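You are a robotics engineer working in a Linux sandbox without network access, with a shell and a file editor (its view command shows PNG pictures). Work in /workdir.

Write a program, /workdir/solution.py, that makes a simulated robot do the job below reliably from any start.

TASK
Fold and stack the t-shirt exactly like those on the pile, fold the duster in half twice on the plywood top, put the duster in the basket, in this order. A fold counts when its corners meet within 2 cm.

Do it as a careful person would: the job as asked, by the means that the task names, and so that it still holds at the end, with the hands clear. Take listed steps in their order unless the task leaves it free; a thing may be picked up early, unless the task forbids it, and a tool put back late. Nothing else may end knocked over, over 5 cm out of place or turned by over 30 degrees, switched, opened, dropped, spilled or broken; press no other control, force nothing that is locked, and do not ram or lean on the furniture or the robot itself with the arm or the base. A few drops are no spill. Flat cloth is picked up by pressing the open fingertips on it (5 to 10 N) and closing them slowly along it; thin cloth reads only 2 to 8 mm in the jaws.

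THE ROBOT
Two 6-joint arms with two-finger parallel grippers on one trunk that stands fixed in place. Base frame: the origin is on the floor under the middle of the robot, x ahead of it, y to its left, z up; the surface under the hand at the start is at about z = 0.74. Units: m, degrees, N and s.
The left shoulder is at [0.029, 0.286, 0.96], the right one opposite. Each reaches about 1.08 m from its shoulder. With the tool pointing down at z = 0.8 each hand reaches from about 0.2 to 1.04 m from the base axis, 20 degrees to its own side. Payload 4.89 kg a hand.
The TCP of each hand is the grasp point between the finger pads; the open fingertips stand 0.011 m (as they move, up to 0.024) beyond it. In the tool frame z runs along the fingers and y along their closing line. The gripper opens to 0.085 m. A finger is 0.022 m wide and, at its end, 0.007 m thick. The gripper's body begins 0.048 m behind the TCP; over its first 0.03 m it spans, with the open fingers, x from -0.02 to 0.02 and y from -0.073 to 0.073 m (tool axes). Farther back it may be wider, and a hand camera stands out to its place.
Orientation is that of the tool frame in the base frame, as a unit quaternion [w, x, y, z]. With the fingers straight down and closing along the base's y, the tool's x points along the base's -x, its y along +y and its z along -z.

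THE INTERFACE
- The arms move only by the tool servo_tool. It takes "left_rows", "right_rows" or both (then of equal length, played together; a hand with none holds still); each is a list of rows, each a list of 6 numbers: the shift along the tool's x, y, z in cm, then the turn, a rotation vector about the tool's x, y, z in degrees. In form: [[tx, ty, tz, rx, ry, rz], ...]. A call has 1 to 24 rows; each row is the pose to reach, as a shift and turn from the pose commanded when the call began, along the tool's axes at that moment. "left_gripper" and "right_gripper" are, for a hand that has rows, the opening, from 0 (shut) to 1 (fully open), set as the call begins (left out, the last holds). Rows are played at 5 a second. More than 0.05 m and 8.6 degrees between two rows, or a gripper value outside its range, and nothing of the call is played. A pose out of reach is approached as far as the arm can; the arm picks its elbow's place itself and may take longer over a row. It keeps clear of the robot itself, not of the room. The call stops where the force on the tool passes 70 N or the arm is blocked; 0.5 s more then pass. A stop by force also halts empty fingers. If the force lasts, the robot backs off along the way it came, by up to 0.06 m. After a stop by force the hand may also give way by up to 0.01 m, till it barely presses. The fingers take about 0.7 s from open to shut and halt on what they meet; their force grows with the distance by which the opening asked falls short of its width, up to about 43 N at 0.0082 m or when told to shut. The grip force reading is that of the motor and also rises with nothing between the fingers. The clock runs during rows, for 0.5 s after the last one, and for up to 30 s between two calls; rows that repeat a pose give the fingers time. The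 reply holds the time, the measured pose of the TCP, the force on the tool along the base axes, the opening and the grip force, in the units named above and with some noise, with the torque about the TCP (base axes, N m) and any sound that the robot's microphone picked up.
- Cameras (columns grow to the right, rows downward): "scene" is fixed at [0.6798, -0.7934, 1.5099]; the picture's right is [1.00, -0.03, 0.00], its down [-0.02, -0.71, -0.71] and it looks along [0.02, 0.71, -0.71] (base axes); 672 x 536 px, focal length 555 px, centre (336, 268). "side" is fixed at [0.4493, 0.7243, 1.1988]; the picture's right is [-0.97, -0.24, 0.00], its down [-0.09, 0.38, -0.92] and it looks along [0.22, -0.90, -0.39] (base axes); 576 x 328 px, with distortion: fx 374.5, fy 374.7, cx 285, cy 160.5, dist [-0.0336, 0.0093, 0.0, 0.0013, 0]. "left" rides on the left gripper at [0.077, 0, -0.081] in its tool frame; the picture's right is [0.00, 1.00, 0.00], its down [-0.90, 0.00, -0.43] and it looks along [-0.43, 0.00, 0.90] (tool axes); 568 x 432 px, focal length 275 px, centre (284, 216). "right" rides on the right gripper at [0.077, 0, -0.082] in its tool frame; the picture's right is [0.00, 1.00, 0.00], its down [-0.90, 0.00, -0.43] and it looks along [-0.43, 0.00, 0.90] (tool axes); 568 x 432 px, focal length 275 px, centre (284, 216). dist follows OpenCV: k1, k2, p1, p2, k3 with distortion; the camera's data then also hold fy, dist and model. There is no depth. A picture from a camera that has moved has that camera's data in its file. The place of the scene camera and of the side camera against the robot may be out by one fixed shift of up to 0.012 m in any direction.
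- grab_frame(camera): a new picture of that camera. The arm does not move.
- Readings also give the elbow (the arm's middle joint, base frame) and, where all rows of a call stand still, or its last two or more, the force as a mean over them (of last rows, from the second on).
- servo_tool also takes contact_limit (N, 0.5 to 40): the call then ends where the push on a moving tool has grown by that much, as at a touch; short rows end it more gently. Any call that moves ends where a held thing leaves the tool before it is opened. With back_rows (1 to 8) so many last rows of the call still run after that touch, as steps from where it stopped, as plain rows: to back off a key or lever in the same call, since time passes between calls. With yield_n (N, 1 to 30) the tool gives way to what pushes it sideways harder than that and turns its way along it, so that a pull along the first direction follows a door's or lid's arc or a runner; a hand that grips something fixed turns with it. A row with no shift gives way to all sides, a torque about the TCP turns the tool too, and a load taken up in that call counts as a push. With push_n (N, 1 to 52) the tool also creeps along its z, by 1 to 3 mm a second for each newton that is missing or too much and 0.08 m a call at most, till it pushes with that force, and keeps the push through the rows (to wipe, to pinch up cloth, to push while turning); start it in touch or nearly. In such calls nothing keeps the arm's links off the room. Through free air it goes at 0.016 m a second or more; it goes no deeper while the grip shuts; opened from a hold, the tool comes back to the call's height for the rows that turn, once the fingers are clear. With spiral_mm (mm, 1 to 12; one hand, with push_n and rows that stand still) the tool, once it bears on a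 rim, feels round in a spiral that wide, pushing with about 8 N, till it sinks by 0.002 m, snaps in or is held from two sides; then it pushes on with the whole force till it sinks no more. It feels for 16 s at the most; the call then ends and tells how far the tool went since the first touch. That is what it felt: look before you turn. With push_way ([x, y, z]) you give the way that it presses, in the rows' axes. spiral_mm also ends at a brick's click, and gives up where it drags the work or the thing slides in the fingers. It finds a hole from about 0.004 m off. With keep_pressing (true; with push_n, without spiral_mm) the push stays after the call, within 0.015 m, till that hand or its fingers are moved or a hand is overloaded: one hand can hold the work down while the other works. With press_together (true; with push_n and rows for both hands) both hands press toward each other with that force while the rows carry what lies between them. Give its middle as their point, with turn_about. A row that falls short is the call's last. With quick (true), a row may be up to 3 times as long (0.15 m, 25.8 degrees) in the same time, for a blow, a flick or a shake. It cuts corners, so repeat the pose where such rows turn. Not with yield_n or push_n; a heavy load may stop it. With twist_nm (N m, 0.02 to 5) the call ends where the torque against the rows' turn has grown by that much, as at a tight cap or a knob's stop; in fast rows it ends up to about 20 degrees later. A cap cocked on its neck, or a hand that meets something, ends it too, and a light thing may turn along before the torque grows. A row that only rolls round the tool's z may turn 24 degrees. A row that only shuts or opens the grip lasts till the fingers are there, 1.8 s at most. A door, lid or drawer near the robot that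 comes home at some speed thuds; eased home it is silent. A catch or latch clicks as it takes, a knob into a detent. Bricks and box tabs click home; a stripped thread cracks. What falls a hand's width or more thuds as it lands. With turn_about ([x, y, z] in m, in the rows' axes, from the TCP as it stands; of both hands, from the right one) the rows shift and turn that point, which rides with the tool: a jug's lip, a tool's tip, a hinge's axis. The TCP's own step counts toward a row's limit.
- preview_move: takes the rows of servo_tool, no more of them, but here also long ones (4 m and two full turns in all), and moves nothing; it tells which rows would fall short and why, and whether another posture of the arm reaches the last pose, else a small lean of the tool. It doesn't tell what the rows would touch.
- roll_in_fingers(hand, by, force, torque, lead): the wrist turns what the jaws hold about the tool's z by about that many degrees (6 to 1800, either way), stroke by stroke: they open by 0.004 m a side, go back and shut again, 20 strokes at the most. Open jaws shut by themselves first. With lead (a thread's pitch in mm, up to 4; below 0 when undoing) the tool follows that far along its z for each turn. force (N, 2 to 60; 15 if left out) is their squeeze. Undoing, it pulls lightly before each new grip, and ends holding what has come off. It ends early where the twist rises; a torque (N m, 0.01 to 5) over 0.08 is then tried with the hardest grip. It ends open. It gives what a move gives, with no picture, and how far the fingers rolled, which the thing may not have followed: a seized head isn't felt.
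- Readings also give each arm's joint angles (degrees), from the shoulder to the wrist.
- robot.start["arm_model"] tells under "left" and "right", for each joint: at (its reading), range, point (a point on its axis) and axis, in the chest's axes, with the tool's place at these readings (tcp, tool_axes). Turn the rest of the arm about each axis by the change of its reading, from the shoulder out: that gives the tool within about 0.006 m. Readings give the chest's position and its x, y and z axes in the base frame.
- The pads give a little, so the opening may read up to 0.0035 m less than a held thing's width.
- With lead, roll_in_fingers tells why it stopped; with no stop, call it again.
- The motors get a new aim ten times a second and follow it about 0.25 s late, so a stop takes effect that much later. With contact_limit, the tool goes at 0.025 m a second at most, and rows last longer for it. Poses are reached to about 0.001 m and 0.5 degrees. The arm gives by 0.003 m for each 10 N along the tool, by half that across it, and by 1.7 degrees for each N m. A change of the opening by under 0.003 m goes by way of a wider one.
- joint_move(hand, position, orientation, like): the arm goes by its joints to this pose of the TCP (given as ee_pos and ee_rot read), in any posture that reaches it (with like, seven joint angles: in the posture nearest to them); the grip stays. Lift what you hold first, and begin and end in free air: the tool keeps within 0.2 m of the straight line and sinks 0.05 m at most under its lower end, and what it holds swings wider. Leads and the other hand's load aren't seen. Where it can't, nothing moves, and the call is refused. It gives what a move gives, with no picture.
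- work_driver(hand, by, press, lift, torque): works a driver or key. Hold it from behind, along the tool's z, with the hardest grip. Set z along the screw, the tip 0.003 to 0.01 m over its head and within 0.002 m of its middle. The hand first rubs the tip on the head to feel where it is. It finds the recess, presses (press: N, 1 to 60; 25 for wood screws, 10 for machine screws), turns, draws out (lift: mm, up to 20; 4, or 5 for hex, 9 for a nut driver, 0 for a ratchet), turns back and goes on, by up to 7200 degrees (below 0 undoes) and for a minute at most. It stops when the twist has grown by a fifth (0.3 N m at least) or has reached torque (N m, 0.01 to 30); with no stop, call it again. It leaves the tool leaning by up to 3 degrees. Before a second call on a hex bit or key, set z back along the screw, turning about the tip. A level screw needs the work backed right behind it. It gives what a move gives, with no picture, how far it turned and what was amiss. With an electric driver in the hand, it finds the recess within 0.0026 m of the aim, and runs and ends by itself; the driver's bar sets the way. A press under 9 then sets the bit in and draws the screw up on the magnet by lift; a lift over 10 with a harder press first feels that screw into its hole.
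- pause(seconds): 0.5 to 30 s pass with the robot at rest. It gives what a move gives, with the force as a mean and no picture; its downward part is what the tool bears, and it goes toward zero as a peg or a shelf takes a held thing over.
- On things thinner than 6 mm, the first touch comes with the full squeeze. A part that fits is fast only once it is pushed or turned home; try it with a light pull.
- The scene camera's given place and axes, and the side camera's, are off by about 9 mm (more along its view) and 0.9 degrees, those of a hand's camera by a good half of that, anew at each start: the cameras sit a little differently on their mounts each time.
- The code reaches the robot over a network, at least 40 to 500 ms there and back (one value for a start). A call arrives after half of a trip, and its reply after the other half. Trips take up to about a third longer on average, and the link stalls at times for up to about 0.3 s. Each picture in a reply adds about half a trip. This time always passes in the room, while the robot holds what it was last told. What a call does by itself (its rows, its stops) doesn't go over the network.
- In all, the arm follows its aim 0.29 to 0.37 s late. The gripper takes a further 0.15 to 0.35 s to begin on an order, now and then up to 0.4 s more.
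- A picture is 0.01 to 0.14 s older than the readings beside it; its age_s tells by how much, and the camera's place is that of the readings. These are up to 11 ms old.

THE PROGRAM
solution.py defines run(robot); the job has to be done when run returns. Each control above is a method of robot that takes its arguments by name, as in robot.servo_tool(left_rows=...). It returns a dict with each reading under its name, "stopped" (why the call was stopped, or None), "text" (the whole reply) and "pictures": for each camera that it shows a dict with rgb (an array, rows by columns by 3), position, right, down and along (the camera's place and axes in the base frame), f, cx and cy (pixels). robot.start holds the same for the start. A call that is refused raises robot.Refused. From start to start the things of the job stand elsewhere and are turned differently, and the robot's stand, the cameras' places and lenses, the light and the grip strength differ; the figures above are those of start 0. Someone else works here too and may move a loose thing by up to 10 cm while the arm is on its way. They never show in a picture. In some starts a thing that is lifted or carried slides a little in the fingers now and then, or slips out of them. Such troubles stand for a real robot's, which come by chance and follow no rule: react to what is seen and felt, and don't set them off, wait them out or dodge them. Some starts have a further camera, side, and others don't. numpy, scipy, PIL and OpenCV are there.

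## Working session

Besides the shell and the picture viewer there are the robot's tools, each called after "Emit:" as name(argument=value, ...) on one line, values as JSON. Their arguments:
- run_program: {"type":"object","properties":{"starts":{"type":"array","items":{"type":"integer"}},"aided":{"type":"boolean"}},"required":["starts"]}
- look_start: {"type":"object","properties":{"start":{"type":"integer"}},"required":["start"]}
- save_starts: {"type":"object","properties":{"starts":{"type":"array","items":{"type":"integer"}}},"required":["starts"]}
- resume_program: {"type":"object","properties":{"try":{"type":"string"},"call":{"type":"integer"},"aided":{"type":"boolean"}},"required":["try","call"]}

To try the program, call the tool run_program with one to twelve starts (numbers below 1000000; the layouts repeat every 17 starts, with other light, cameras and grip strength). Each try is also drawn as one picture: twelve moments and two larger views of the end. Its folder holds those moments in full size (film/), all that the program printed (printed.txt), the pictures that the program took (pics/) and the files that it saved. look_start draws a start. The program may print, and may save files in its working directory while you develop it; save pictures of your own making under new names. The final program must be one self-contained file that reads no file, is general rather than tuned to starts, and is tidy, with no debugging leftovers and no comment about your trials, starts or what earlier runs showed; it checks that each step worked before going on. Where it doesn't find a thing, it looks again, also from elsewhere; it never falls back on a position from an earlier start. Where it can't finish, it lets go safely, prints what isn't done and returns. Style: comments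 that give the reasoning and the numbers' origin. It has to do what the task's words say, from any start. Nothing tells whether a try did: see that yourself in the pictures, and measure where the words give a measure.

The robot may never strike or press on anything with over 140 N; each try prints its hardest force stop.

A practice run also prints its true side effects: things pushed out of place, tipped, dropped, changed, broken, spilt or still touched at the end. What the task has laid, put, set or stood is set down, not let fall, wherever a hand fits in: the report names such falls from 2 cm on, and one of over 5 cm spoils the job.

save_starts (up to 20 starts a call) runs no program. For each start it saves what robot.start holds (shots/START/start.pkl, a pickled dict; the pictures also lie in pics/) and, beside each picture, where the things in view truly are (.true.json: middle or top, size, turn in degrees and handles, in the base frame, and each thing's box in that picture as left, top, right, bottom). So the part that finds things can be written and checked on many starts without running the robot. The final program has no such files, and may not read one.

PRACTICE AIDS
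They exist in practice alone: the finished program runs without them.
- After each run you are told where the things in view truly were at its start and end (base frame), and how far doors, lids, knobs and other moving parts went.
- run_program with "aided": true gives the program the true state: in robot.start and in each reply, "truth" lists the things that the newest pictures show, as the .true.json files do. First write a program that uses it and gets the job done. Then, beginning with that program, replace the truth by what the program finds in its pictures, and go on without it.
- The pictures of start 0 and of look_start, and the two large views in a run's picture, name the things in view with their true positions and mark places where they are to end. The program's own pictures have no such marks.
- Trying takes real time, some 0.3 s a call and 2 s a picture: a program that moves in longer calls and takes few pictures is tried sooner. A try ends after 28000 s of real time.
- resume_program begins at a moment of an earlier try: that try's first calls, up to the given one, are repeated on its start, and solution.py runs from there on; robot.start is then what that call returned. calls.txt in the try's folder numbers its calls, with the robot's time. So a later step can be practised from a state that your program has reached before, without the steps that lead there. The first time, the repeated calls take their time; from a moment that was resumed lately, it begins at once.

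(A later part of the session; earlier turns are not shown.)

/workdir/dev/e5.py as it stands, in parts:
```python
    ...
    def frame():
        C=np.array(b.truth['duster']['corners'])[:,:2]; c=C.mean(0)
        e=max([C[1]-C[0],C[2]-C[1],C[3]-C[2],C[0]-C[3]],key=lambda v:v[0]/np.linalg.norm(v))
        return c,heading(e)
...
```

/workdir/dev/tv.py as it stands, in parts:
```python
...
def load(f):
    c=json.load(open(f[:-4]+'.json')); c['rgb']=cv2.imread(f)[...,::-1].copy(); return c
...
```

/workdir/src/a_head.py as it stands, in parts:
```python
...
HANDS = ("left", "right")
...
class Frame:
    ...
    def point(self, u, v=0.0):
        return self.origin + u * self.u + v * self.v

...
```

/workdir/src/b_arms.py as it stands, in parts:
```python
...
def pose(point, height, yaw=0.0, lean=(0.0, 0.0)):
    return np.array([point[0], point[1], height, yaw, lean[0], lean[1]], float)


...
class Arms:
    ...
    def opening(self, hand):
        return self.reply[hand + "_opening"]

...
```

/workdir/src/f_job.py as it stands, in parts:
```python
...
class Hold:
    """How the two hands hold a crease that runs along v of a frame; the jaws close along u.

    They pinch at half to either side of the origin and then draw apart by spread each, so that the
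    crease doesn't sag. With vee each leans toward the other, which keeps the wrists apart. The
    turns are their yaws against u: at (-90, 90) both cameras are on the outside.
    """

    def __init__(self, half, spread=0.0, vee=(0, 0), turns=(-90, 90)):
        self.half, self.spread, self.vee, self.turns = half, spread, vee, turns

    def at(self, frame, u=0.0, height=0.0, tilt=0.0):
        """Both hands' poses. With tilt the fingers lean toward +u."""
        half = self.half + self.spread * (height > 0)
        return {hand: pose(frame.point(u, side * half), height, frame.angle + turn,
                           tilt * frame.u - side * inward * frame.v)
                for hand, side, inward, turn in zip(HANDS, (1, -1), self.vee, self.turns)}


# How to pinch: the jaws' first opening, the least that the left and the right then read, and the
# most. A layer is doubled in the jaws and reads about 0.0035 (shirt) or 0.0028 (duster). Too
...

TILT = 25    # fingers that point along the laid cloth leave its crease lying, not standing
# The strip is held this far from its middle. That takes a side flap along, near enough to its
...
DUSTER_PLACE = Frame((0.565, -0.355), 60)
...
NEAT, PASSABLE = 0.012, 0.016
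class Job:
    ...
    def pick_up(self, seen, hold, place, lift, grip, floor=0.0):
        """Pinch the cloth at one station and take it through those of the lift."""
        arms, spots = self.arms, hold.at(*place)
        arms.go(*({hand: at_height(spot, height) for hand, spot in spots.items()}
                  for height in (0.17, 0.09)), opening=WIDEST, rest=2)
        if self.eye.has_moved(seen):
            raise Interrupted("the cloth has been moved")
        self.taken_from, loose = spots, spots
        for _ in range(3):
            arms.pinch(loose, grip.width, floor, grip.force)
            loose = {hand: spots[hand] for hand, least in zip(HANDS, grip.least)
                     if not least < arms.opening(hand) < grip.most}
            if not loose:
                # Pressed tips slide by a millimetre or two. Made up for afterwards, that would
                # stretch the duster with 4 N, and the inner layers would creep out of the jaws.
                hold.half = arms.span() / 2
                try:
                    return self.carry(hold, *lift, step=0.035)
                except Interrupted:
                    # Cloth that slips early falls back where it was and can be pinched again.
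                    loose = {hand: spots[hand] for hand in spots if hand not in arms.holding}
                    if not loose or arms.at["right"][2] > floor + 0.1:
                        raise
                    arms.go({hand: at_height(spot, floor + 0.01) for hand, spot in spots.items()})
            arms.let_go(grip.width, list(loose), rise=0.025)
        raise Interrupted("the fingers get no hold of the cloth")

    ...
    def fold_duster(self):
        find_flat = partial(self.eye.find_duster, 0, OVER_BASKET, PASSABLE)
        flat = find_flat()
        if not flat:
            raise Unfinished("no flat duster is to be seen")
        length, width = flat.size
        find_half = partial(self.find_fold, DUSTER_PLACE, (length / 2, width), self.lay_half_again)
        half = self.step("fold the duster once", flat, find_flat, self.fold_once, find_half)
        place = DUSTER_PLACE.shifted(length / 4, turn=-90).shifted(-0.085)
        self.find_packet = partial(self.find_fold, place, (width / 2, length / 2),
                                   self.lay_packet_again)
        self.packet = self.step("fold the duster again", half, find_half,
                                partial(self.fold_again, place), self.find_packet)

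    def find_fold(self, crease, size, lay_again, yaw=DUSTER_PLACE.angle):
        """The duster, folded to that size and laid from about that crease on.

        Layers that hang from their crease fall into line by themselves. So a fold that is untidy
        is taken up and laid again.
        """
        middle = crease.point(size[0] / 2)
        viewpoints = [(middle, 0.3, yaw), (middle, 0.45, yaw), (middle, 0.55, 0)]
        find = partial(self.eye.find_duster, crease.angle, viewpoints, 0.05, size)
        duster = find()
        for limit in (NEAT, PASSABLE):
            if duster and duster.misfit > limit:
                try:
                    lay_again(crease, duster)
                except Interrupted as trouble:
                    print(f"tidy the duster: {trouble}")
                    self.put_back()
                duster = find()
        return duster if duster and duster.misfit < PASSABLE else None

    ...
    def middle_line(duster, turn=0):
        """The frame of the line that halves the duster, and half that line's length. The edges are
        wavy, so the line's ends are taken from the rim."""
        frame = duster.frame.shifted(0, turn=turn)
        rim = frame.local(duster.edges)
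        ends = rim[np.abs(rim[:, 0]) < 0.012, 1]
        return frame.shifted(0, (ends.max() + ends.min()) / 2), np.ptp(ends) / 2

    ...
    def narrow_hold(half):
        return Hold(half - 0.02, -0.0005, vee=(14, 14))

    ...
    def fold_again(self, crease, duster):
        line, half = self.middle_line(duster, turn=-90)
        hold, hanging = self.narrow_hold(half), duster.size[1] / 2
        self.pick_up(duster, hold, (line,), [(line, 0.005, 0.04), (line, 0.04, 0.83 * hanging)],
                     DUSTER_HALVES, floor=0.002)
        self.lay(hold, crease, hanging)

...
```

```bash
cd /workdir && for f in dev/e8.py dev/watch.py dev/proxy.py dev/peek.py dev/m7.py dev/m8.py dev/brief.sh dev/gap.py dev/quads.py dev/top.py dev/mont.py dev/build.sh; do echo "=== $f"; cat $f; done; ls runs | tail -20
```

```text
=== dev/e8.py

# duster-only run of the real code, with every repair forced once
def drag_away(A):
    g=np.array([0.55,-0.74])
    A.go({'right':pose(g,0.15,90)}); A.pinch({'right':pose(g,0,90)},0.04,0,7)
    A.holding=set(); A.go({'right':pose(g+[0,-0.05],0.05,90)},{'right':pose((0.5,-1.1),0.1,90)},step=0.045); A.let_go(0.05,['right'],0.2)
def experiment(robot):
    J=Job(robot); n=robot.number; G=globals()
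    w,t,gap={0:(0.046,15,0.007),1:(0.04,15,0.007),2:(0.052,12,0.007),3:(0.046,20,0.007)}[n%4]; robot.say('edge',w,t,gap)
    G.update(EDGE_TILT=t,EDGE_GAP=gap,FIRST_CREASE=FIRST_CREASE._replace(width=w),SECOND_CREASE=SECOND_CREASE._replace(width=w))
    if FORCE: G.update(NEAT=0.0)
    J.eye.calibrate(); drag_away(J.arms)
    J.fold_duster(); J.put_duster_away(); print('all done')
FORCE=True
def run(robot):
    robot=Logged(robot); _watch(robot)
    try: experiment(robot)
    except Exception:
        import traceback; robot.say('      !!',traceback.format_exc()[-900:]); print('crashed, see log')
=== dev/watch.py

def _watch(robot):
    say=robot.say
    def show(S): return S and f"{np.round(S.frame.origin,3).tolist()} {S.frame.angle:.1f} size {np.round(np.ptp(S.shape,axis=0),3).tolist()} worst {np.round(np.percentile(distance_to(S.shape,S.frame.local(S.edges[S.covers(S.edges,0.04)])),[50,90,100]),3).tolist()}"
    def spy(cls,name,fmt):
        old=getattr(cls,name)
        def new(self,*a,**k):
            r=old(self,*a,**k); say(f'   {name}:',fmt(self,r)); return r
        setattr(cls,name,new)
    spy(Eye,'find',lambda s,r:show(r)); spy(Eye,'find_duster',lambda s,r:show(r)); spy(Eye,'has_moved',lambda s,r:r)
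    spy(Eye,'calibrate',lambda s,r:(np.round(1000*s.mount,1).tolist(),round(float(s.orange_level),3)))
    spy(Arms,'pinch',lambda s,r:[s.opening(h) for h in HANDS]); spy(Eye,'has_gone',lambda s,r:r)
    import builtins
    globals()['print']=lambda *a:(say('   PRINT',*a),builtins.print(*a))
    def peek(job,hand,target,eye,yaw):
        d=np.subtract(target,eye); t=np.degrees(np.arctan2(np.hypot(*d[:2]),-d[2]))
        spot=pose(eye,eye[2],yaw,(t-10)*unit(yaw)); spot[:3]-=tool_at(spot)[1].apply([0.077,0,-0.105])
        try:
            job.arms.go({hand:at_height(spot,spot[2]+0.12)},{hand:spot},rest=2,step=0.045); robot.grab_frame(camera=hand); job.arms.go({hand:at_height(spot,spot[2]+0.12)},step=0.045)
        except Interrupted as e: say('   peek',e)
    old_fold=Job.fold_duster; old_away=Job.put_duster_away
    def fold(self):
        if PEEK:
            p=self.pile.frame; peek(self,'right',(*p.point(0.31,-0.14),0.045),(*p.point(0.31,-0.33),0.17),90)
        old_fold(self)
        if PEEK:
            G=self.packet.frame; peek(self,'right',(*G.point(0.06,0),0.0),(*G.point(0.06,-0.2),0.2),G.angle+90)
    Job.fold_duster=fold
_run=run
def run(robot):
    robot=Logged(robot); _watch(robot)
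    try: _run(robot)
    except Exception:
        import traceback; robot.say('      !!',traceback.format_exc()[-600:]); print('crashed, see log')
PEEK=globals().get("PEEK",False)
=== dev/proxy.py


import os, time, re
class Logged:
    def __init__(s,robot):
        s.r=robot; s.start=robot.start; s.Refused=robot.Refused; s.f=open('log.txt','w'); s.t0=time.time(); s.n=0; s.truth={}
        m=re.search(r'start(\d+)',os.getcwd()); s.number=int(m.group(1)) if m else 0
    def say(s,*a): s.f.write(' '.join(map(str,a))+'\n'); s.f.flush()
    def __getattr__(s,name):
        def f(**k):
            import inspect
            try: L=getattr(s.r,name)(**k)
            except Exception as e: s.say('      !! refused',name,e); raise
            s.n+=1
            for t in L.get('truth',[]): s.truth[t['name']]=t
            tag='/'.join(f'{x.function}' for x in inspect.stack(0)[1:5][::-1] if x.function not in('call','run','job','<module>'))
            if name=='grab_frame': s.say(f"#{s.n} picture {k['camera']}"); return L
            if name=='preview_move': s.say(f"#{s.n} preview",L['text']); return L
            if k.get('push_n'): tag+=' shut' if k.get('left_gripper',k.get('right_gripper'))==0 else ' push'
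            s.say(f"#{s.n} [{time.time()-s.t0:.0f}s t={L['t']:.1f}] {tag}",*[f"| {h[0]} {np.round(L[h+'_ee_pos'],3).tolist()} F{L[h+'_ft_force']} o{L[h+'_opening']}" for h in HANDS if h+'_rows' in k])
            for l in L['text'].split('\n'):
                if not l.startswith(('left_','right_','chest','t:','left joints','right joints')): s.say('      !!',l,L['left_joint angles'],L['right_joint angles'])
            return L
        return f
=== dev/peek.py
PEEK=True
=== dev/m7.py
"""whole program through the mock: python3 dev/m7.py start [dx dy dangle]"""
import os,sys,json,glob; sys.path.insert(0,'/workdir/dev'); from mock import *
exec(open('/workdir/solution.py').read()); own='Logged' in globals()
if not own: exec(open('/workdir/dev/proxy.py').read())
n=int(sys.argv[1]); os.makedirs(f'/workdir/tmp/mock_start{n}',exist_ok=True); os.chdir(f'/workdir/tmp/mock_start{n}')
find_mount=lambda *a:np.zeros(6)
T={t['name']:t for c in('scene',) for t in json.load(open(f'/workdir/shots/{n}/pics/000_{c}.true.json'))['things']}
SH={0:((0.595,-0.477),96.9),1:((0.589,-0.448),-90.5),2:((0.605,-0.483),80.5),3:((0.592,-0.436),-91.2),4:((0.598,-0.443),-101),5:((0.605,-0.48),96.3),6:((0.593,-0.48),84.8),7:((0.599,-0.482),98.3),8:((0.6,-0.478),90.7),9:((0.603,-0.438),-90.1),15:((0.593,-0.446),-81.5),16:((0.581,-0.431),-81.1)}
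d=[float(a) for a in sys.argv[2:5]] or [0,0,0]
k=Frame(T['wash basket']['top'][:2],T['wash basket']['yaw']+90)
W=dict(shirt=(Frame(np.add(SH[n][0],d[:2]),SH[n][1]+d[2]),FLAT_SHIRT,0.003),duster=(k,rectangle(0.254,0.29),0.006))
O=(235,130,80); B=(60,100,190); PILE=Frame((0.25,0.091),0)
def paint(m):
    return [(PILE.world(FOLDED_SHIRT),0.04,O),(k.world(BASKET),RIM,(200,200,200))]+[(f.world(s),z,c) for (f,s,z),c in((W['shirt'],O),(W['duster'],B))]
m=Mock(n,paint)
def after(name,fn):
    old=getattr(Job,name)
    def new(self,*seen):
        old(self,*seen); fn(self)
    setattr(Job,name,new)
def line(j):
    l,r=j.arms.at['left'][:2],j.arms.at['right'][:2]; return Frame((l+r)/2,heading(l-r)-90)
def near(j):
    up=W['shirt'][0].u[1]>0; f=line(j).shifted(SIDE-0.015,turn=90 if up else -90)
    W['shirt']=(f,shirt_shape(*((FOLDED_SIDE,OPEN_SIDE) if up else (OPEN_SIDE,FOLDED_SIDE))),0.003)
after('fold_near_side',near)
after('fold_far_side',lambda j:W.update(shirt=(W['shirt'][0],STRIP,0.003)))
after('draw_nearer',lambda j:W.update(shirt=(Frame(line(j).origin,W['shirt'][0].angle).shifted(-0.3*np.sign(W['shirt'][0].u[1])),STRIP,0.003)))
after('stack',lambda j:W.update(shirt=(PILE,FOLDED_SHIRT,0.055)))
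after('fold_once',lambda j:W.update(duster=(line(j).shifted(0.06),rectangle(0.127,0.29),0.006)))
after('fold_again',lambda j:W.update(duster=(line(j).shifted(0.07),rectangle(0.145,0.127),0.006)))
after('carry_to_basket',lambda j:W.update(duster=(line(j).shifted(0.07),rectangle(0.145,0.127),0.012)))
m.held=lambda h:0.006
run(m if own else Logged(m)); print('time',round(m.t),'calls',m.n)
os.system(r"grep -B1 '!!' log.txt | grep -v '^--' | sed -E 's/ F\[[^]]*\]//g; s/(\.[0-9]{3})[0-9]+/\1/g; s/\.0,/,/g; s/ o0\.[0-9]+//g' | cut -c1-190")
=== dev/m8.py
"""duster experiments through the mock: python3 dev/m8.py start"""
import os,sys,json,glob; sys.path.insert(0,'/workdir/dev'); from mock import *
exec(open('/workdir/solution.py').read())
n=int(sys.argv[1]); os.makedirs(f'/workdir/tmp/mock_start{n}',exist_ok=True); os.chdir(f'/workdir/tmp/mock_start{n}')
find_mount=lambda *a:np.zeros(6)
T={t['name']:t for c in('scene',) for t in json.load(open(f'/workdir/shots/{n}/pics/000_{c}.true.json'))['things']}
k=Frame(T['wash basket']['top'][:2],T['wash basket']['yaw']+90)
W=dict(duster=(k,rectangle(0.254,0.29),0.006)); O=(235,130,80); B=(60,100,190); PILE=Frame((0.25,0.091),0)
def paint(m): return [(PILE.world(FOLDED_SHIRT),0.04,O),(k.world(BASKET),RIM,(200,200,200)),(Frame((0.6,-0.6),90).world(STRIP),0.003,O)]+[(W['duster'][0].world(W['duster'][1]),W['duster'][2],B)]
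m=Mock(n,paint); old=Arms.let_go; cnt=[0]
def let_go(A,width,hands=HANDS,rise=0.12):
    l,r=A.at['left'][:2],A.at['right'][:2]; F=Frame((l+r)/2,heading(l-r)-90)
    if len(hands)==2 and rise>0.05:
        W['duster']=(F.shifted(0.06),rectangle(0.127,0.29),0.006) if np.linalg.norm(l-r)>0.15 else (F.shifted(0.07),rectangle(0.145,0.127),0.006)
    old(A,width,hands,rise)
Arms.let_go=let_go; m.held=lambda h:0.006
run(m); print('time',round(m.t),'calls',m.n)
os.system(r"grep -B1 -A12 'Traceback' log.txt; grep -B1 '!!' log.txt | grep -v '^--' | sed -E 's/ F\[[^]]*\]//g; s/(\.[0-9]{3})[0-9]+/\1/g; s/\.0,/,/g; s/ o0\.[0-9]+//g' | cut -c1-170 | grep -v '^#' | awk '{print $2,$3,$4,$5}' | sort | uniq -c | sort -k3 | head -12")
=== dev/brief.sh
#!/bin/bash
# brief.sh run : last close of each pinch, truths and warnings
for d in /workdir/runs/$1_start*; do echo "== $d"; grep -v '^#' $d/log.txt | cut -c1-${2:-220}; grep '^#.*t=' $d/log.txt | tail -1 | cut -c1-40; done
=== dev/gap.py
import sys,re,glob,numpy as np
for d in sorted(glob.glob(f'/workdir/runs/{sys.argv[1]}_start*')):
    print('==',d[-8:]); show=0; last=None; out=[]
    for l in open(d+'/log.txt'):
        m=re.match(r'#(\d+) \[.*?\] (.*?) \| l (\[.*?\]) F(\[.*?\]) o([-\d.e]+) \| r (\[.*?\]) F(\[.*?\]) o([-\d.e]+)',l)
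        if not m: continue
        L,FL,R,FR=(np.array(eval(m.group(i))) for i in (3,4,6,7)); ol,orr=float(m.group(5)),float(m.group(8)); g=np.linalg.norm(L-R); e=(L-R)/g
        if max(ol,orr)<0.016:
            if 'shut' in m.group(2) and out: print('  '.join(out)); out=[]
            out.append(f"{m.group(2).split('/')[0][:9] if not out else ''} g{1000*g:.0f} T{(FR-FL)@e/2:.1f} ({1e3*ol:.1f},{1e3*orr:.1f})")
    print('  '.join(out))
=== dev/quads.py
"""montage of the pictures just before each 'quad'/'find_duster' line of a run, cropped on the duster"""
import sys,re,glob,cv2,numpy as np
rows=[]
for d in sorted(glob.glob(f'/workdir/runs/{sys.argv[1]}_start*')):
    pics=sorted(f for f in glob.glob(d+'/pics/*.png') if not f.split('/')[-1].startswith('000'))
    k=-1; row=[]
    for l in open(d+'/log.txt'):
        if re.match(r'#\d+ picture',l): k+=1
        if re.match(r'\s+(quad|find_duster)',l):
            im=cv2.imread(pics[k]); m=((im[...,0].astype(int)-im[...,2])>50).astype('u1'); m=cv2.morphologyEx(m,cv2.MORPH_OPEN,np.ones((5,5)))
            if not m.any(): continue
            x,y,w,h=cv2.boundingRect(m); s=int(max(w,h)*0.58); cx,cy=x+w//2,y+h//2
            im=cv2.copyMakeBorder(im,s,s,s,s,0)[cy:cy+2*s,cx:cx+2*s]; im=cv2.resize(im,(250,250),interpolation=cv2.INTER_CUBIC)
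            cv2.putText(im,d[-3:]+' '+pics[k].split('/')[-1][:3],(3,12),0,0.45,(0,255,255),1); row.append(im)
    rows.append(row[int(sys.argv[2]) if len(sys.argv)>2 else 0:][:7])
n=max(map(len,rows)); cv2.imwrite('/workdir/tmp/m.png',np.vstack([np.hstack(r+[np.zeros((250,250,3),'u1')]*(n-len(r))) for r in rows]))
=== dev/top.py
"""top-down view of the pile: python3 dev/top.py run:start:pic ..."""
exec(open('/workdir/dev/tv.py').read())
import re
def mount_of(d):
    try: return np.array(eval(re.search(r'calibrate: (.*)',open(d+'/log.txt').read()).group(1))[0])/1000
    except Exception: return np.zeros(6)
def top(f,frame,shape,h,ur,vr,step=0.001):
    d=f.split('/pics')[0]; V=View(load(f),mount_of(d)); G=grid(ur,vr,step)[::-1,::-1]
    im=sample(V.picture['rgb'].astype('f4'),V.pixels(frame.world(G),h)).astype('u1')[...,::-1].copy()
    px=np.c_[(vr[1]-shape[:,1])/step,(ur[1]-shape[:,0])/step]-1; cv2.polylines(im,[np.round(px*16).astype('i4')],True,(0,255,0),1,cv2.LINE_AA,4)
    cv2.putText(im,d[-7:]+f[-14:-10],(5,15),0,0.5,(0,255,255),1); return im
if __name__=='__main__':
    out=[]
    for a in sys.argv[1:]:
        r,s,p=a.split(':'); out.append(top(f'/workdir/runs/{r}_start{s}/pics/{p}_right.png',Frame((0.25,0.09),0.8),FOLDED_SHIRT,0.055,(-0.04,0.42),(-0.21,0.21)))
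    while len(out)%4: out.append(0*out[0])
    cv2.imwrite('/workdir/tmp/m.png',np.vstack([np.hstack(out[i:i+4]) for i in range(0,len(out),4)]))
=== dev/mont.py
import sys,cv2,numpy as np,glob,os
def mont(files,out,cols=3,w=568,h=432):
    ims=[]
    for f in files:
        im=cv2.imread(f); s=min(w/im.shape[1],h/im.shape[0]); im=cv2.resize(im,None,fx=s,fy=s,interpolation=cv2.INTER_AREA if s<1 else cv2.INTER_CUBIC)
        c=np.zeros((h,w,3),np.uint8); c[:im.shape[0],:im.shape[1]]=im[:h,:w]
        cv2.putText(c,os.path.basename(f)[:-4],(5,18),0,0.6,(0,255,255),2); ims.append(c)
    while len(ims)%cols: ims.append(np.zeros_like(ims[0]))
    cv2.imwrite(out,np.vstack([np.hstack(ims[i:i+cols]) for i in range(0,len(ims),cols)]))
if __name__=='__main__':
    a=sys.argv[1:]; cols=3;w=568
    while a[0].startswith('-'):
        if a[0]=='-c': cols=int(a[1])
        if a[0]=='-w': w=int(a[1])
        a=a[2:]
    mont(a,'/workdir/tmp/m.png',cols,w,int(w*0.76))
=== dev/build.sh
#!/bin/bash
# build.sh [dev files...] : solution.py = src + the dev files
cd /workdir; cat src/[a-z]_*.py "$@" > solution.py; python3 -m py_compile solution.py && echo built
014_start28
014_start29
014_start30
014_start31
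015_start44
015_start45
015_start46
015_start48
016_start204
016_start205
016_start206
016_start207
017_start204
017_start206
017_start221
017_start223
018_start238
018_start33
018_start76
018_start83
```

```bash
cd /workdir && python3 dev/quads.py 018 1 && dev/brief.sh 018 150 | head -90
```

```text
== /workdir/runs/018_start238
edge 0.052 12 0.007
   calibrate: ([-2.9, -2.9, -11.8, -9.0, 2.1, -1.7], 0.158)
   pinch: [0.085, 0.0045]
   find_duster: [0.834, 0.082] 10.1 size [0.248, 0.284] worst [0.002, 0.006, 0.008]
   has_moved: False
   pinch: [0.0029, 0.0028]
   find_duster: [0.588, -0.32] 59.9 size [0.124, 0.284] worst [0.002, 0.004, 0.005]
   has_moved: False
   pinch: [0.0022, 0.0023]
   find_duster: [0.593, -0.324] 61.0 size [0.124, 0.284] worst [0.003, 0.008, 0.01]
   has_moved: False
   pinch: [0.0027, 0.0015]
   pinch: [0.002, 0.0044]
   pinch: [0.0037, 0.0041]
   PRINT fold the duster again: the fingers get no hold of the cloth
   find_duster: [0.592, -0.341] 63.9 size [0.124, 0.284] worst [0.01, 0.026, 0.027]
   has_moved: False
   pinch: [0.0027, 0.0022]
   find_duster: [0.581, -0.309] 61.1 size [0.124, 0.284] worst [0.012, 0.025, 0.029]
   has_moved: False
   pinch: [0.002, 0.0024]
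   find_duster: [0.591, -0.31] 59.2 size [0.124, 0.284] worst [0.01, 0.022, 0.027]
      !! Traceback (most recent call last):
  File "solution.py", line 1085, in run
    try: experiment(robot)
         ~~~~~~~~~~^^^^^^^
  File "solution.py", line 1081, in experiment
    J.fold_duster(); J.put_duster_away(); print('all done')
    ~~~~~~~~~~~~~^^
  File "solution.py", line 1058, in fold
    old_fold(self)
    ~~~~~~~~^^^^^^
  File "solution.py", line 861, in fold_duster
    self.packet = self.step("fold the duster again", half, find_half,
                  ~~~~~~~~~^^^^^^^^^^^^^^^^^^^^^^^^^^^^^^^^^^^^^^^^^^
                            partial(self.fold_again, place), self.find_packet)
                            ^^^^^^^^^^^^^^^^^^^^^^^^^^^^^^^^^^^^^^^^^^^^^^^^^^
  File "solution.py", line 731, in step
    raise Unfinished(f"couldn't {name}")
<run_path>.Unfinished: couldn't fold the duster again

   PRINT crashed, see log
#108 [970s t=258.4] <genexpr>/picture_fr
== /workdir/runs/018_start33
edge 0.04 15 0.007
   calibrate: ([1.0, 3.4, 12.1, -2.8, 3.9, -11.6], 0.154)
   pinch: [0.0852, 0.0046]
   find_duster: [0.789, 0.097] -2.1 size [0.246, 0.283] worst [0.003, 0.007, 0.009]
   has_moved: False
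   pinch: [0.0032, 0.0024]
   find_duster: [0.587, -0.321] 59.0 size [0.123, 0.283] worst [0.003, 0.004, 0.006]
   has_moved: False
   pinch: [0.0022, 0.0009]
   pinch: [0.0022, 0.0001]
   pinch: [0.0022, 0.0]
   PRINT tidy the duster: the fingers get no hold of the cloth
   find_duster: [0.587, -0.315] 62.1 size [0.123, 0.283] worst [0.002, 0.005, 0.007]
   has_moved: False
   pinch: [0.0075, 0.0072]
   find_duster: [0.57, -0.287] -31.1 size [0.141, 0.123] worst [0.002, 0.004, 0.008]
   has_moved: False
   pinch: [0.0054, 0.0049]
   find_duster: [0.568, -0.289] -30.6 size [0.141, 0.123] worst [0.002, 0.005, 0.007]
   find: [0.788, 0.094] -1.3 size [0.29, 0.33] worst [0.002, 0.007, 0.039]
   has_moved: False
   pinch: [0.0063, 0.0044]
   has_gone: False
   find_duster: [0.79, 0.092] -2.5 size [0.141, 0.123] worst [0.002, 0.006, 0.01]
   has_moved: False
   pinch: [0.0051, 0.0044]
   find_duster: [0.791, 0.087] -2.6 size [0.141, 0.123] worst [0.002, 0.006, 0.01]
   PRINT all done
#119 [1161s t=290.0] <genexpr>/picture_f
== /workdir/runs/018_start76
edge 0.046 15 0.007
   calibrate: ([-1.7, -4.0, 10.1, -2.2, -6.2, 1.5], 0.145)
   pinch: [0.0851, 0.0037]
   find_duster: [0.854, 0.063] 2.9 size [0.247, 0.283] worst [0.003, 0.007, 0.009]
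   has_moved: False
   pinch: [0.0024, 0.0029]
   find_duster: [0.585, -0.32] 60.0 size [0.123, 0.283] worst [0.002, 0.004, 0.005]
   has_moved: False
   pinch: [0.0024, 0.0065]
   pinch: [0.0024, 0.0055]
   find_duster: [0.583, -0.329] 56.5 size [0.123, 0.283] worst [0.004, 0.009, 0.01]
   has_moved: False
   pinch: [0.0033, 0.0056]
   pinch: [0.0041, 0.0056]
   pinch: [0.004, 0.0056]
```

View /workdir/tmp/m.png

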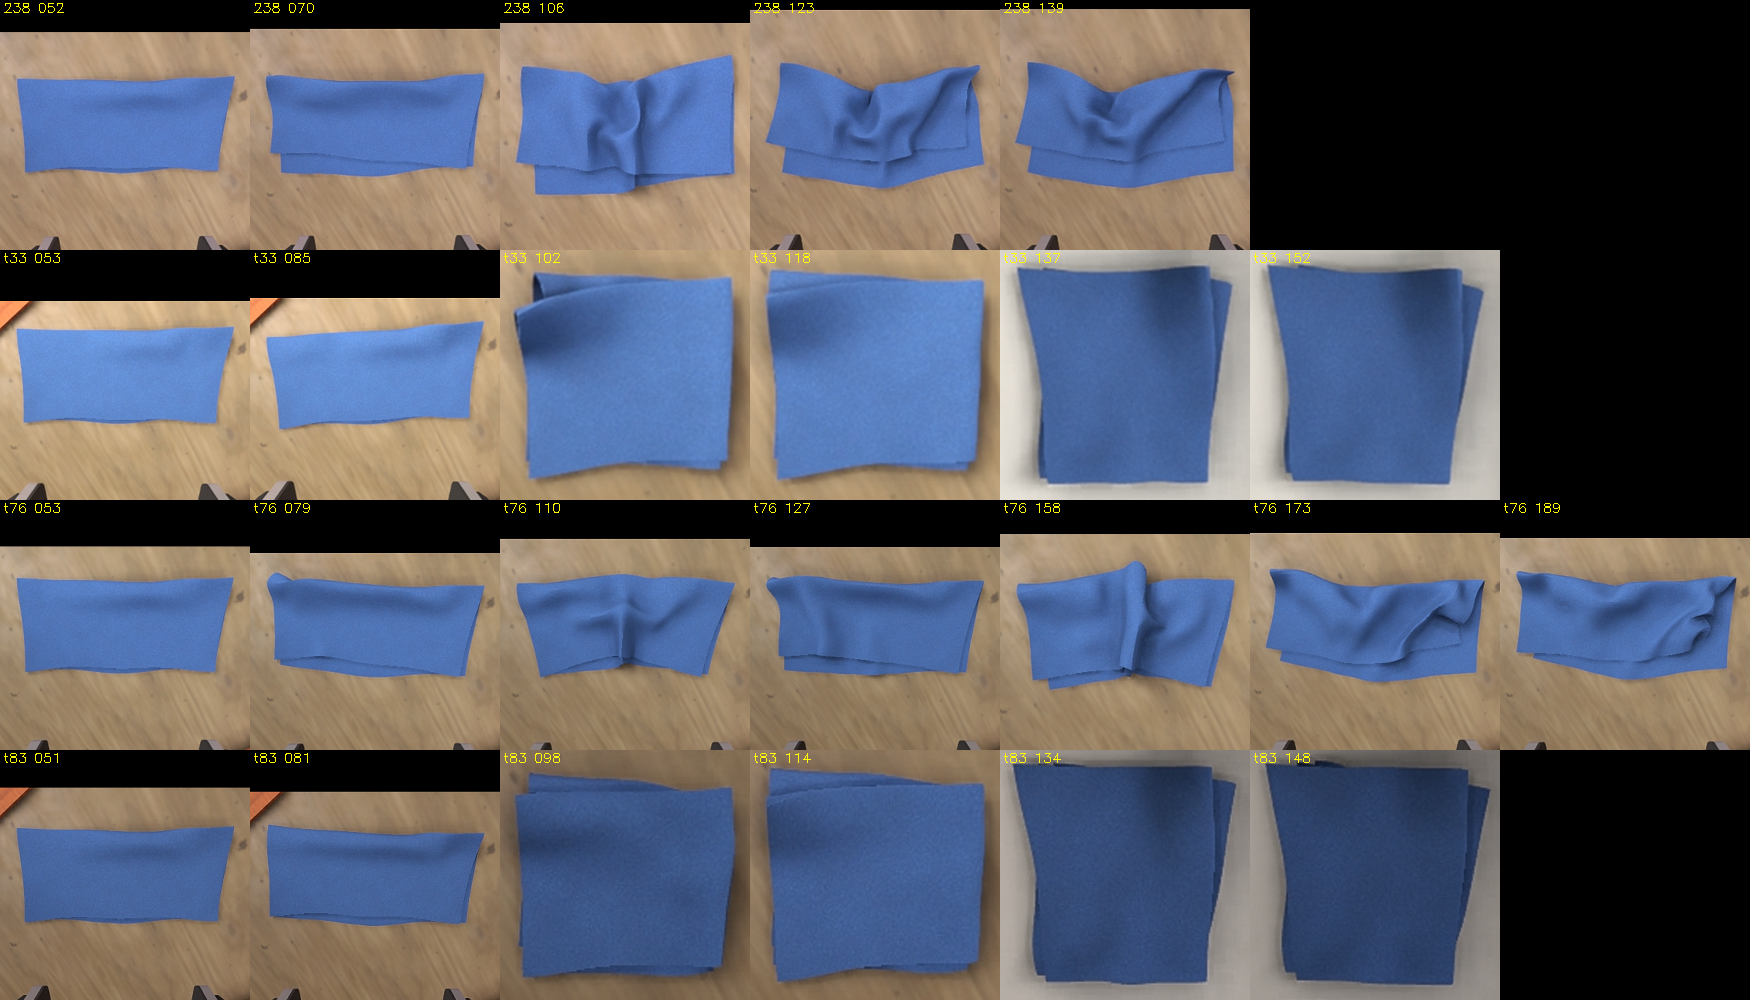

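```bash
cd /workdir && cp -r src tmp/src_018 && python3 - <<'E'
import re
p='src/f_job.py'; s=open(p).read()
def rep(a,b,n=1):
    global s
    assert s.count(a)==n,(a,s.count(a)); s=s.replace(a,b)
rep('''    They pinch at half to either side of the origin and then draw apart by spread each, so that the
    crease doesn't sag. With vee each leans toward the other, which keeps the wrists apart. The
    turns are their yaws against u: at (-90, 90) both cameras are on the outside.
    """

    def __init__(self, half, spread=0.0, vee=(0, 0), turns=(-90, 90)):
        self.half, self.spread, self.vee, self.turns = half, spread, vee, turns
''','''    They pinch at half to either side of v = middle and then draw apart by spread each, so that the
    crease doesn't sag. With vee each leans toward the other, which keeps the wrists apart. The
    turns are their yaws against u: at (-90, 90) both cameras are on the outside.
    """

    def __init__(self, half, spread=0.0, vee=(0, 0), turns=(-90, 90), middle=0.0):
        self.half, self.spread, self.middle = half, spread, middle
        self.vee, self.turns = vee, turns
''')
rep('''pose(frame.point(u, side * half), height,''','''pose(frame.point(u, self.middle + side * half), height,''')
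a=s.index("# How to pinch:"); b=s.index("TILT = 25")
s=s[:a]+'''# How to pinch: the jaws' first opening, and the least and the most that they then read. A layer is
# doubled in the jaws and reads about 0.0035 (shirt) or 0.0028 (duster). Too little is a miss, or
# the top layer alone where both are needed. Too much is a wad, which squeezes out when lifted.
Grip = namedtuple("Grip", "width least most force", defaults=[7])
SHIRT_LAYER = Grip(0.04, 0.0015, 0.0065)
SHIRT_ANY = Grip(0.04, 0.0015, 0.012)
SHIRT_AND_FLAP = Grip(0.065, 0.0055, 0.014)
DUSTER_LAYER = Grip(0.045, 0.0018, 0.0065)
DUSTER_HALVES = Grip(0.05, 0.0018, 0.0095)    # the first crease takes the lower half along
FIRST_CREASE = Grip(0.046, 0.0018, 0.0065, force=5)
SECOND_CREASE = Grip(0.04, 0.003, 0.0095, force=5)
EDGE_TILT, EDGE_GAP = 15, 0.007
SKEW = 0.0

'''+s[b:]
rep('''            loose = {hand: spots[hand] for hand, least in zip(HANDS, grip.least)
                     if not least < arms.opening(hand) < grip.most}
''','''            loose = {hand: spots[hand] for hand in HANDS
                     if not grip.least < arms.opening(hand) < grip.most}
''')
rep('''        self.find_packet = partial(self.find_fold, place, (width / 2, length / 2),
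                                   self.lay_packet_again)
''','''        self.find_packet = partial(self.find_fold, place, (width / 2, length / 2),
                                   self.lay_packet_again, (NEAT, PASSABLE))
''')
rep("def find_fold(self, crease, size, lay_again, yaw=DUSTER_PLACE.angle):","def find_fold(self, crease, size, lay_again, limits=(PASSABLE,), yaw=DUSTER_PLACE.angle):")
rep("        for limit in (NEAT, PASSABLE):","        for limit in limits:")
rep('''        return Hold(half - 0.02, -0.0005, vee=(14, 14))''','''        return Hold(half - 0.023, -0.0005, vee=(15, 15), middle=-0.003)''')
rep("line, half = self.middle_line(duster, turn=-90)","line, half = self.middle_line(duster, turn=SKEW - 90)")
open(p,'w').write(s)
E
dev/build.sh dev/proxy.py dev/peek.py dev/watch.py && (python3 dev/m7.py 0 > tmp/o0.txt 2>&1 & python3 dev/m7.py 1 > tmp/o1.txt 2>&1 & python3 dev/m7.py 2 > tmp/o2.txt 2>&1 & python3 dev/m7.py 4 > tmp/o4.txt 2>&1 & wait; for i in 0 1 2 4; do echo == $i; head -c 1800 tmp/o$i.txt; done); nproc
```

```text
built
== 0
#24 [5s t=46.3] fold_side/carry/go | l [0.357, -0.098, 0.776] | r [0.322, -0.737, 0.776]
      !! pile left: w3 z0.817 [55, 35, 0, 116, 167, 109, 139.0] [-85, 17, 0, 148, 168, 65, 9.0]
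#25 [5s t=47.6] fold_side/let_go/go | l [0.357, -0.098, 0.776] | r [0.322, -0.737, 0.776]
      !! pile left: w3 z0.817 [55, 35, 0, 116, 167, 109, 139.0] [-85, 17, 0, 148, 168, 65, 9.0]
#46 [8s t=91.2] stack/pick_up/go | l [0.39, -0.42, 0.856] | r [0.544, -0.429, 0.855]
      !! arms: 0.016 w1-upper [61, 67, 0, 28, 98, 95, 58.0] [-15, 19, 0, 109, 111, 94, -11.0]
#52 [10s t=100.1] pick_up/carry/go | l [0.391, -0.31, 1.175] | r [0.553, -0.319, 1.175]
      !! arms: 0.022 w1-upper [59, 44, 0, 26, 78, 102, 55.0] [-4, 10, 0, 71, 64, 90, -1.0]
#53 [10s t=104.2] stack/carry/go | l [0.631, 0.159, 1.176] | r [0.63, 0.003, 1.175]
      !! arms: 0.023 w2-cam [11, 17, 0, 66, 83, 88, -79.0] [20, 23, 0, 61, 90, 73, 111.0]
#54 [10s t=108.7] stack/carry/go | l [0.271, 0.163, 0.827] | r [0.27, 0.007, 0.826]
      !! range left: [ 31.  -3.   0. 155. 166.  96. -60.] [31, -3, 0, 155, 166, 96, -60.0] [47, 16, 0, 141, 180, 89, 138.0]
#55 [10s t=110.0] stack/let_go/go | l [0.271, 0.163, 0.827] | r [0.27, 0.007, 0.826]
      !! range left: [ 31.  -3.   0. 155. 166.  96. -60.] [31, -3, 0, 155, 166, 96, -60.0] [47, 16, 0, 141, 180, 89, 138.0]
Done: fold and stack the t-shirt
Done: fold the duster twice
Done: put the duster in the basket
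time 226 calls 85
== 1
#24 [4s t=45.5] fold_side/carry/go | l [0.35, -0.1, 0.776] | r [0.328, -0.739, 0.776]
      !! pile left: w3 z0.817 [56, 35, 0, 116, 166, 110, 141.0] [-84, 17, 0, 147, 168, 65, 8.0]
#25 [4s t=46.8] fold_side/let_go/go | l [0.35, -0.1, 0.776] | r [0.328, -0.739, 0.776]
      !! pile left: w3 z0.817 [56, 35, 0, 116, 166, 110, 141.0] [-84, 17, 0, 147, 168, 65, 8.0]
#59 [10s t=116.1] stack/pick_up/go | l [0.542, -0.32, 0.856] | r [0.394, -0.315, 0.856]
      !! arms: 0.018 w1-w3 [48, 66, 0, 28, 92, 88, -134.0] [-5, -8, 0, 146, 143, 90, -3.0]
#65 [11s t=125.0] pick_up/carry/go | l [0.543, -0.21, 1.176] | r [0.396, -0.205, 1.176]
      !! arms: -0.007 w1-w3 [45, 43, 0, 27, 77, 96, -138.0] [14, -18, 0, 102, 88, 91, 16.0]
#66 [11s t=128.5] stack/carry/go | l [0.639, 0.166, 1.176] | r [0.639, 0.013, 1.176]
      !! arms: -0.002 w1-w3 [10, 16, 0, 67, 84, 85, -80.0] [25, 31, 0, 47, 79, 85, -65.0]
#67 [11s t=133.0] stack/carry/go | l [0.279, 0.165, 0.827] | r [0.279, 0.013, 0.827]
      !! range left: [ 28.  -3.   0. 157. 169.  93. -62.] [28, -3, 0, 157, 169, 93, -62.0] [51, 16, 0, 132, 161, 99, -40.0]
#68 [11s t=134.3] stack/let_go/go | l [0.279, 0.165, 0.827] | r [0.279, 0.013, 0.827]
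      !! range left: [ 28.  -3.   0. 157. 169.  93. -62.] [28, -3, 0, 157, 169, 93, -62.0] [51, 16, 0, 132, 161, 99, -40.0]
#69 [11s t=136.0] stack/let_go/go | l [0.279, 0.165, 0.947] | r [0.279, 0.013, 0.947]
      !! range left: [ 28.  -7.   0. 156. 164.  93. -62.] [28, -27, 0, 145, 134, 93, -62.0] [51, 0, 0, 125, 139, 99, -40.0]
Done: fold and stack the t-shirt
Done: fold the duster twice
Done: put the duster in the basket
time 249 calls 95
== 2
#24 [5s t=45.9] fold_side/carry/go | l [0.367, -0.095, 0.776] | r [0.312, -0.733, 0.776]
      !! pile left: w3 z0.817 [54, 35, 0, 116, 168, 108, 136.0] [-87, 16, 0, 150, 170, 65, 9.0]
#25 [5s t=47.2] fold_side/let_go/go | l [0.367, -0.095, 0.776] | r [0.312, -0.733, 0.776]
      !! pile left: w3 z0.817 [54, 35, 0, 116, 168, 108, 136.0] [-87, 16, 0, 150, 170, 65, 9.0]
#46 [9s t=91.0] stack/pick_up/go | l [0.391, -0.418, 0.856] | r [0.544, -0.432, 0.855]
      !! arms: 0.021 w1-upper [61, 67, 0, 27, 97, 93, 56.0] [-16, 19, 0, 109, 111, 93, -10.0]
#52 [11s t=99.9] pick_up/carry/go | l [0.395, -0.308, 1.175] | r [0.556, -0.322, 1.175]
      !! arms: 0.024 w1-upper [59, 44, 0, 27, 79, 101, 53.0] [-4, 11, 0, 71, 63, 90, 1.0]
#53 [11s t=104.0] stack/carry/go | l [0.632, 0.159, 1.176] | r [0.63, 0.004, 1.175]
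      !! arms: 0.023 w2-cam [11, 17, 0, 66, 83, 88, -79.0] [20, 23, 0, 61, 90, 73, 111.0]
#54 [11s t=108.5] stack/carry/go | l [0.272, 0.163, 0.827] | r [0.27, 0.006, 0.826]
      !! range left: [ 31.  -3.   0. 155. 167.  96. -60.] [31, -3, 0, 155, 167, 96, -60.0] [47, 16, 0, 141, 180, 89, 137.0]
#55 [11s t=109.8] stack/let_go/go | l [0.272, 0.163, 0.827] | r [0.27, 0.006, 0.826]
      !! range left: [ 31.  -3.   0. 155. 167.  96. -60.] [31, -3, 0, 155, 167, 96, -60.0] [47, 16, 0, 141, 180, 89, 137.0]
Done: fold and stack the t-shirt
Done: fold the duster twice
Done: put the duster in the basket
time 227 calls 85
== 4
#24 [5s t=46.3] fold_side/carry/go | l [0.35, -0.101, 0.776] | r [0.328, -0.741, 0.776]
      !! pile left: w3 z0.817 [56, 35, 0, 115, 166, 110, 141.0] [-84, 17, 0, 147, 168, 65, 8.0]
#25 [5s t=47.6] fold_side/let_go/go | l [0.35, -0.101, 0.776] | r [0.328, -0.741, 0.776]
      !! pile left: w3 z0.817 [56, 35, 0, 115, 166, 110, 141.0] [-84, 17, 0, 147, 168, 65, 8.0]
#59 [11s t=116.9] stack/pick_up/go | l [0.542, -0.321, 0.856] | r [0.395, -0.315, 0.856]
      !! arms: 0.018 w1-w3 [48, 67, 0, 28, 92, 88, -134.0] [-5, -8, 0, 146, 143, 90, -3.0]
#65 [11s t=125.8] pick_up/carry/go | l [0.543, -0.211, 1.176] | r [0.396, -0.205, 1.176]
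      !! arms: -0.007 w1-w3 [45, 43, 0, 27, 77, 96, -138.0] [14, -18, 0, 102, 88, 91, 16.0]
#66 [11s t=129.3] stack/carry/go | l [0.639, 0.166, 1.176] | r [0.639, 0.014, 1.176]
      !! arms: -0.002 w1-w3 [10, 16, 0, 67, 84, 85, -80.0] [25, 31, 0, 47, 79, 85, -66.0]
#67 [11s t=133.8] stack/carry/go | l [0.279, 0.164, 0.827] | r [0.279, 0.012, 0.827]
      !! range left: [ 28.  -3.   0. 157. 169.  93. -62.] [28, -3, 0, 157, 169, 93, -62.0] [51, 16, 0, 132, 161, 98, -40.0]
#68 [11s t=135.1] stack/let_go/go | l [0.279, 0.164, 0.827] | r [0.279, 0.012, 0.827]
      !! range left: [ 28.  -3.   0. 157. 169.  93. -62.] [28, -3, 0, 157, 169, 93, -62.0] [51, 16, 0, 132, 161, 98, -40.0]
#69 [12s t=136.8] stack/let_go/go | l [0.279, 0.164, 0.947] | r [0.279, 0.012, 0.947]
      !! range left: [ 28.  -7.   0. 156. 164.  93. -62.] [28, -27, 0, 145, 134, 93, -62.0] [51, 0, 0, 125, 139, 98, -40.0]
Done: fold and stack the t-shirt
Done: fold the duster twice
Done: put the duster in the basket
time 249 calls 95
2
```

```bash
cd /workdir && grep -n "range\|pile " dev/mock.py | cut -c1-260; python3 - <<'E'
import pickle
s=pickle.load(open('/workdir/shots/0/start.pkl','rb'))
for h in('left','right'): print(h,s['arm_model'][h]['range'])
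E
for s in 205 206; do echo == $s; grep -E "stack/(carry|let_go|go)|!!" runs/016_start$s/log.txt | cut -c1-200 | tail -8; done; tail -c 300 solution.py
```

```text
1:"""Kinematic stand-in for the robot: checks row limits, reach, joint ranges and clearances."""
14:        for j in range(7):
19:        q=s.q[h].copy(); rg=np.array(s.M[h]['range'])
20:        for i in range(12):
40:        for i in range(n):
47:                if abs(s.q[h][6])>165 or s.q[h][3]>155 or s.q[h][3]<12: notes['range '+h]=str(np.round(s.q[h]))
55:                        if a!='finger' and 0.24<e[0]+r and e[0]-r<0.61 and -0.065<e[1]+r and e[1]-r<0.25 and e[2]-r<0.83: notes['pile '+h]=f'{a} z{e[2]-r:.3f}'
left [[-170.0, 170.0], [-95.0, 112.0], [0.0, 0.0], [2.0, 164.0], [-66.0, 273.0], [-170.0, 170.0], [-175.0, 175.0]]
right [[-170.0, 170.0], [-95.0, 112.0], [0.0, 0.0], [2.0, 164.0], [-66.0, 273.0], [-170.0, 170.0], [-175.0, 175.0]]
== 205
#69 [1684s t=174.6] step/stack/go | l [0.628, 0.181, 1.174] F[0.1, -0.9, -1.3] o0.0081 | r [0.633, 0.019, 1.174] F[-0.2, 2.1, -1.9] o0.0074
#70 [1799s t=179.3] step/stack/go | l [0.266, 0.169, 0.824] F[-0.7, -1.5, 0.2] o0.0081 | r [0.27, 0.008, 0.825] F[0.0, 1.2, 0.6] o0.0074
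#71 [1837s t=181.3] stack/let_go/go | l [0.266, 0.169, 0.824] F[-0.3, 0.0, -0.5] o0.0354 | r [0.27, 0.007, 0.825] F[-0.7, 0.6, 0.5] o0.0351
#72 [1867s t=183.2] stack/let_go/go | l [0.265, 0.17, 0.943] F[-0.2, 0.1, -0.3] o0.0354 | r [0.27, 0.007, 0.944] F[1.0, 0.6, 0.1] o0.0351
== 206
#53 [1486s t=139.8] step/stack/go | l [0.63, 0.186, 1.171] F[0.2, -1.6, -1.1] o0.007 | r [0.632, 0.0, 1.172] F[-0.1, 0.2, -0.9] o0.0059
#54 [1595s t=144.4] step/stack/go | l [0.272, 0.178, 0.821] F[1.7, -1.1, 1.1] o0.007 | r [0.275, -0.006, 0.824] F[0.7, 0.3, 1.7] o0.0059
#55 [1634s t=146.4] stack/let_go/go | l [0.272, 0.178, 0.821] F[-0.7, 0.2, 0.1] o0.0348 | r [0.275, -0.006, 0.824] F[0.1, -0.9, -0.2] o0.0354
#56 [1673s t=148.2] stack/let_go/go | l [0.27, 0.178, 0.941] F[0.1, 0.2, 0.0] o0.0348 | r [0.275, -0.006, 0.944] F[0.2, 0.6, -0.3] o0.0354
      !! stopped in row 2 (right hand): the held thing left the tool; the commanded pose is now the measured one [39.8, 55.9, 0.0, 63.7, 119.1, 76.1, -92.7] [-9.0, 19.5, 0.0, 142.0, 169.6, 78.6, -55.7
t(0.06,-0.2),0.2),G.angle+90)
    Job.fold_duster=fold
_run=run
def run(robot):
    robot=Logged(robot); _watch(robot)
    try: _run(robot)
    except Exception:
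        import traceback; robot.say('      !!',traceback.format_exc()[-600:]); print('crashed, see log')
PEEK=globals().get("PEEK",False)
```

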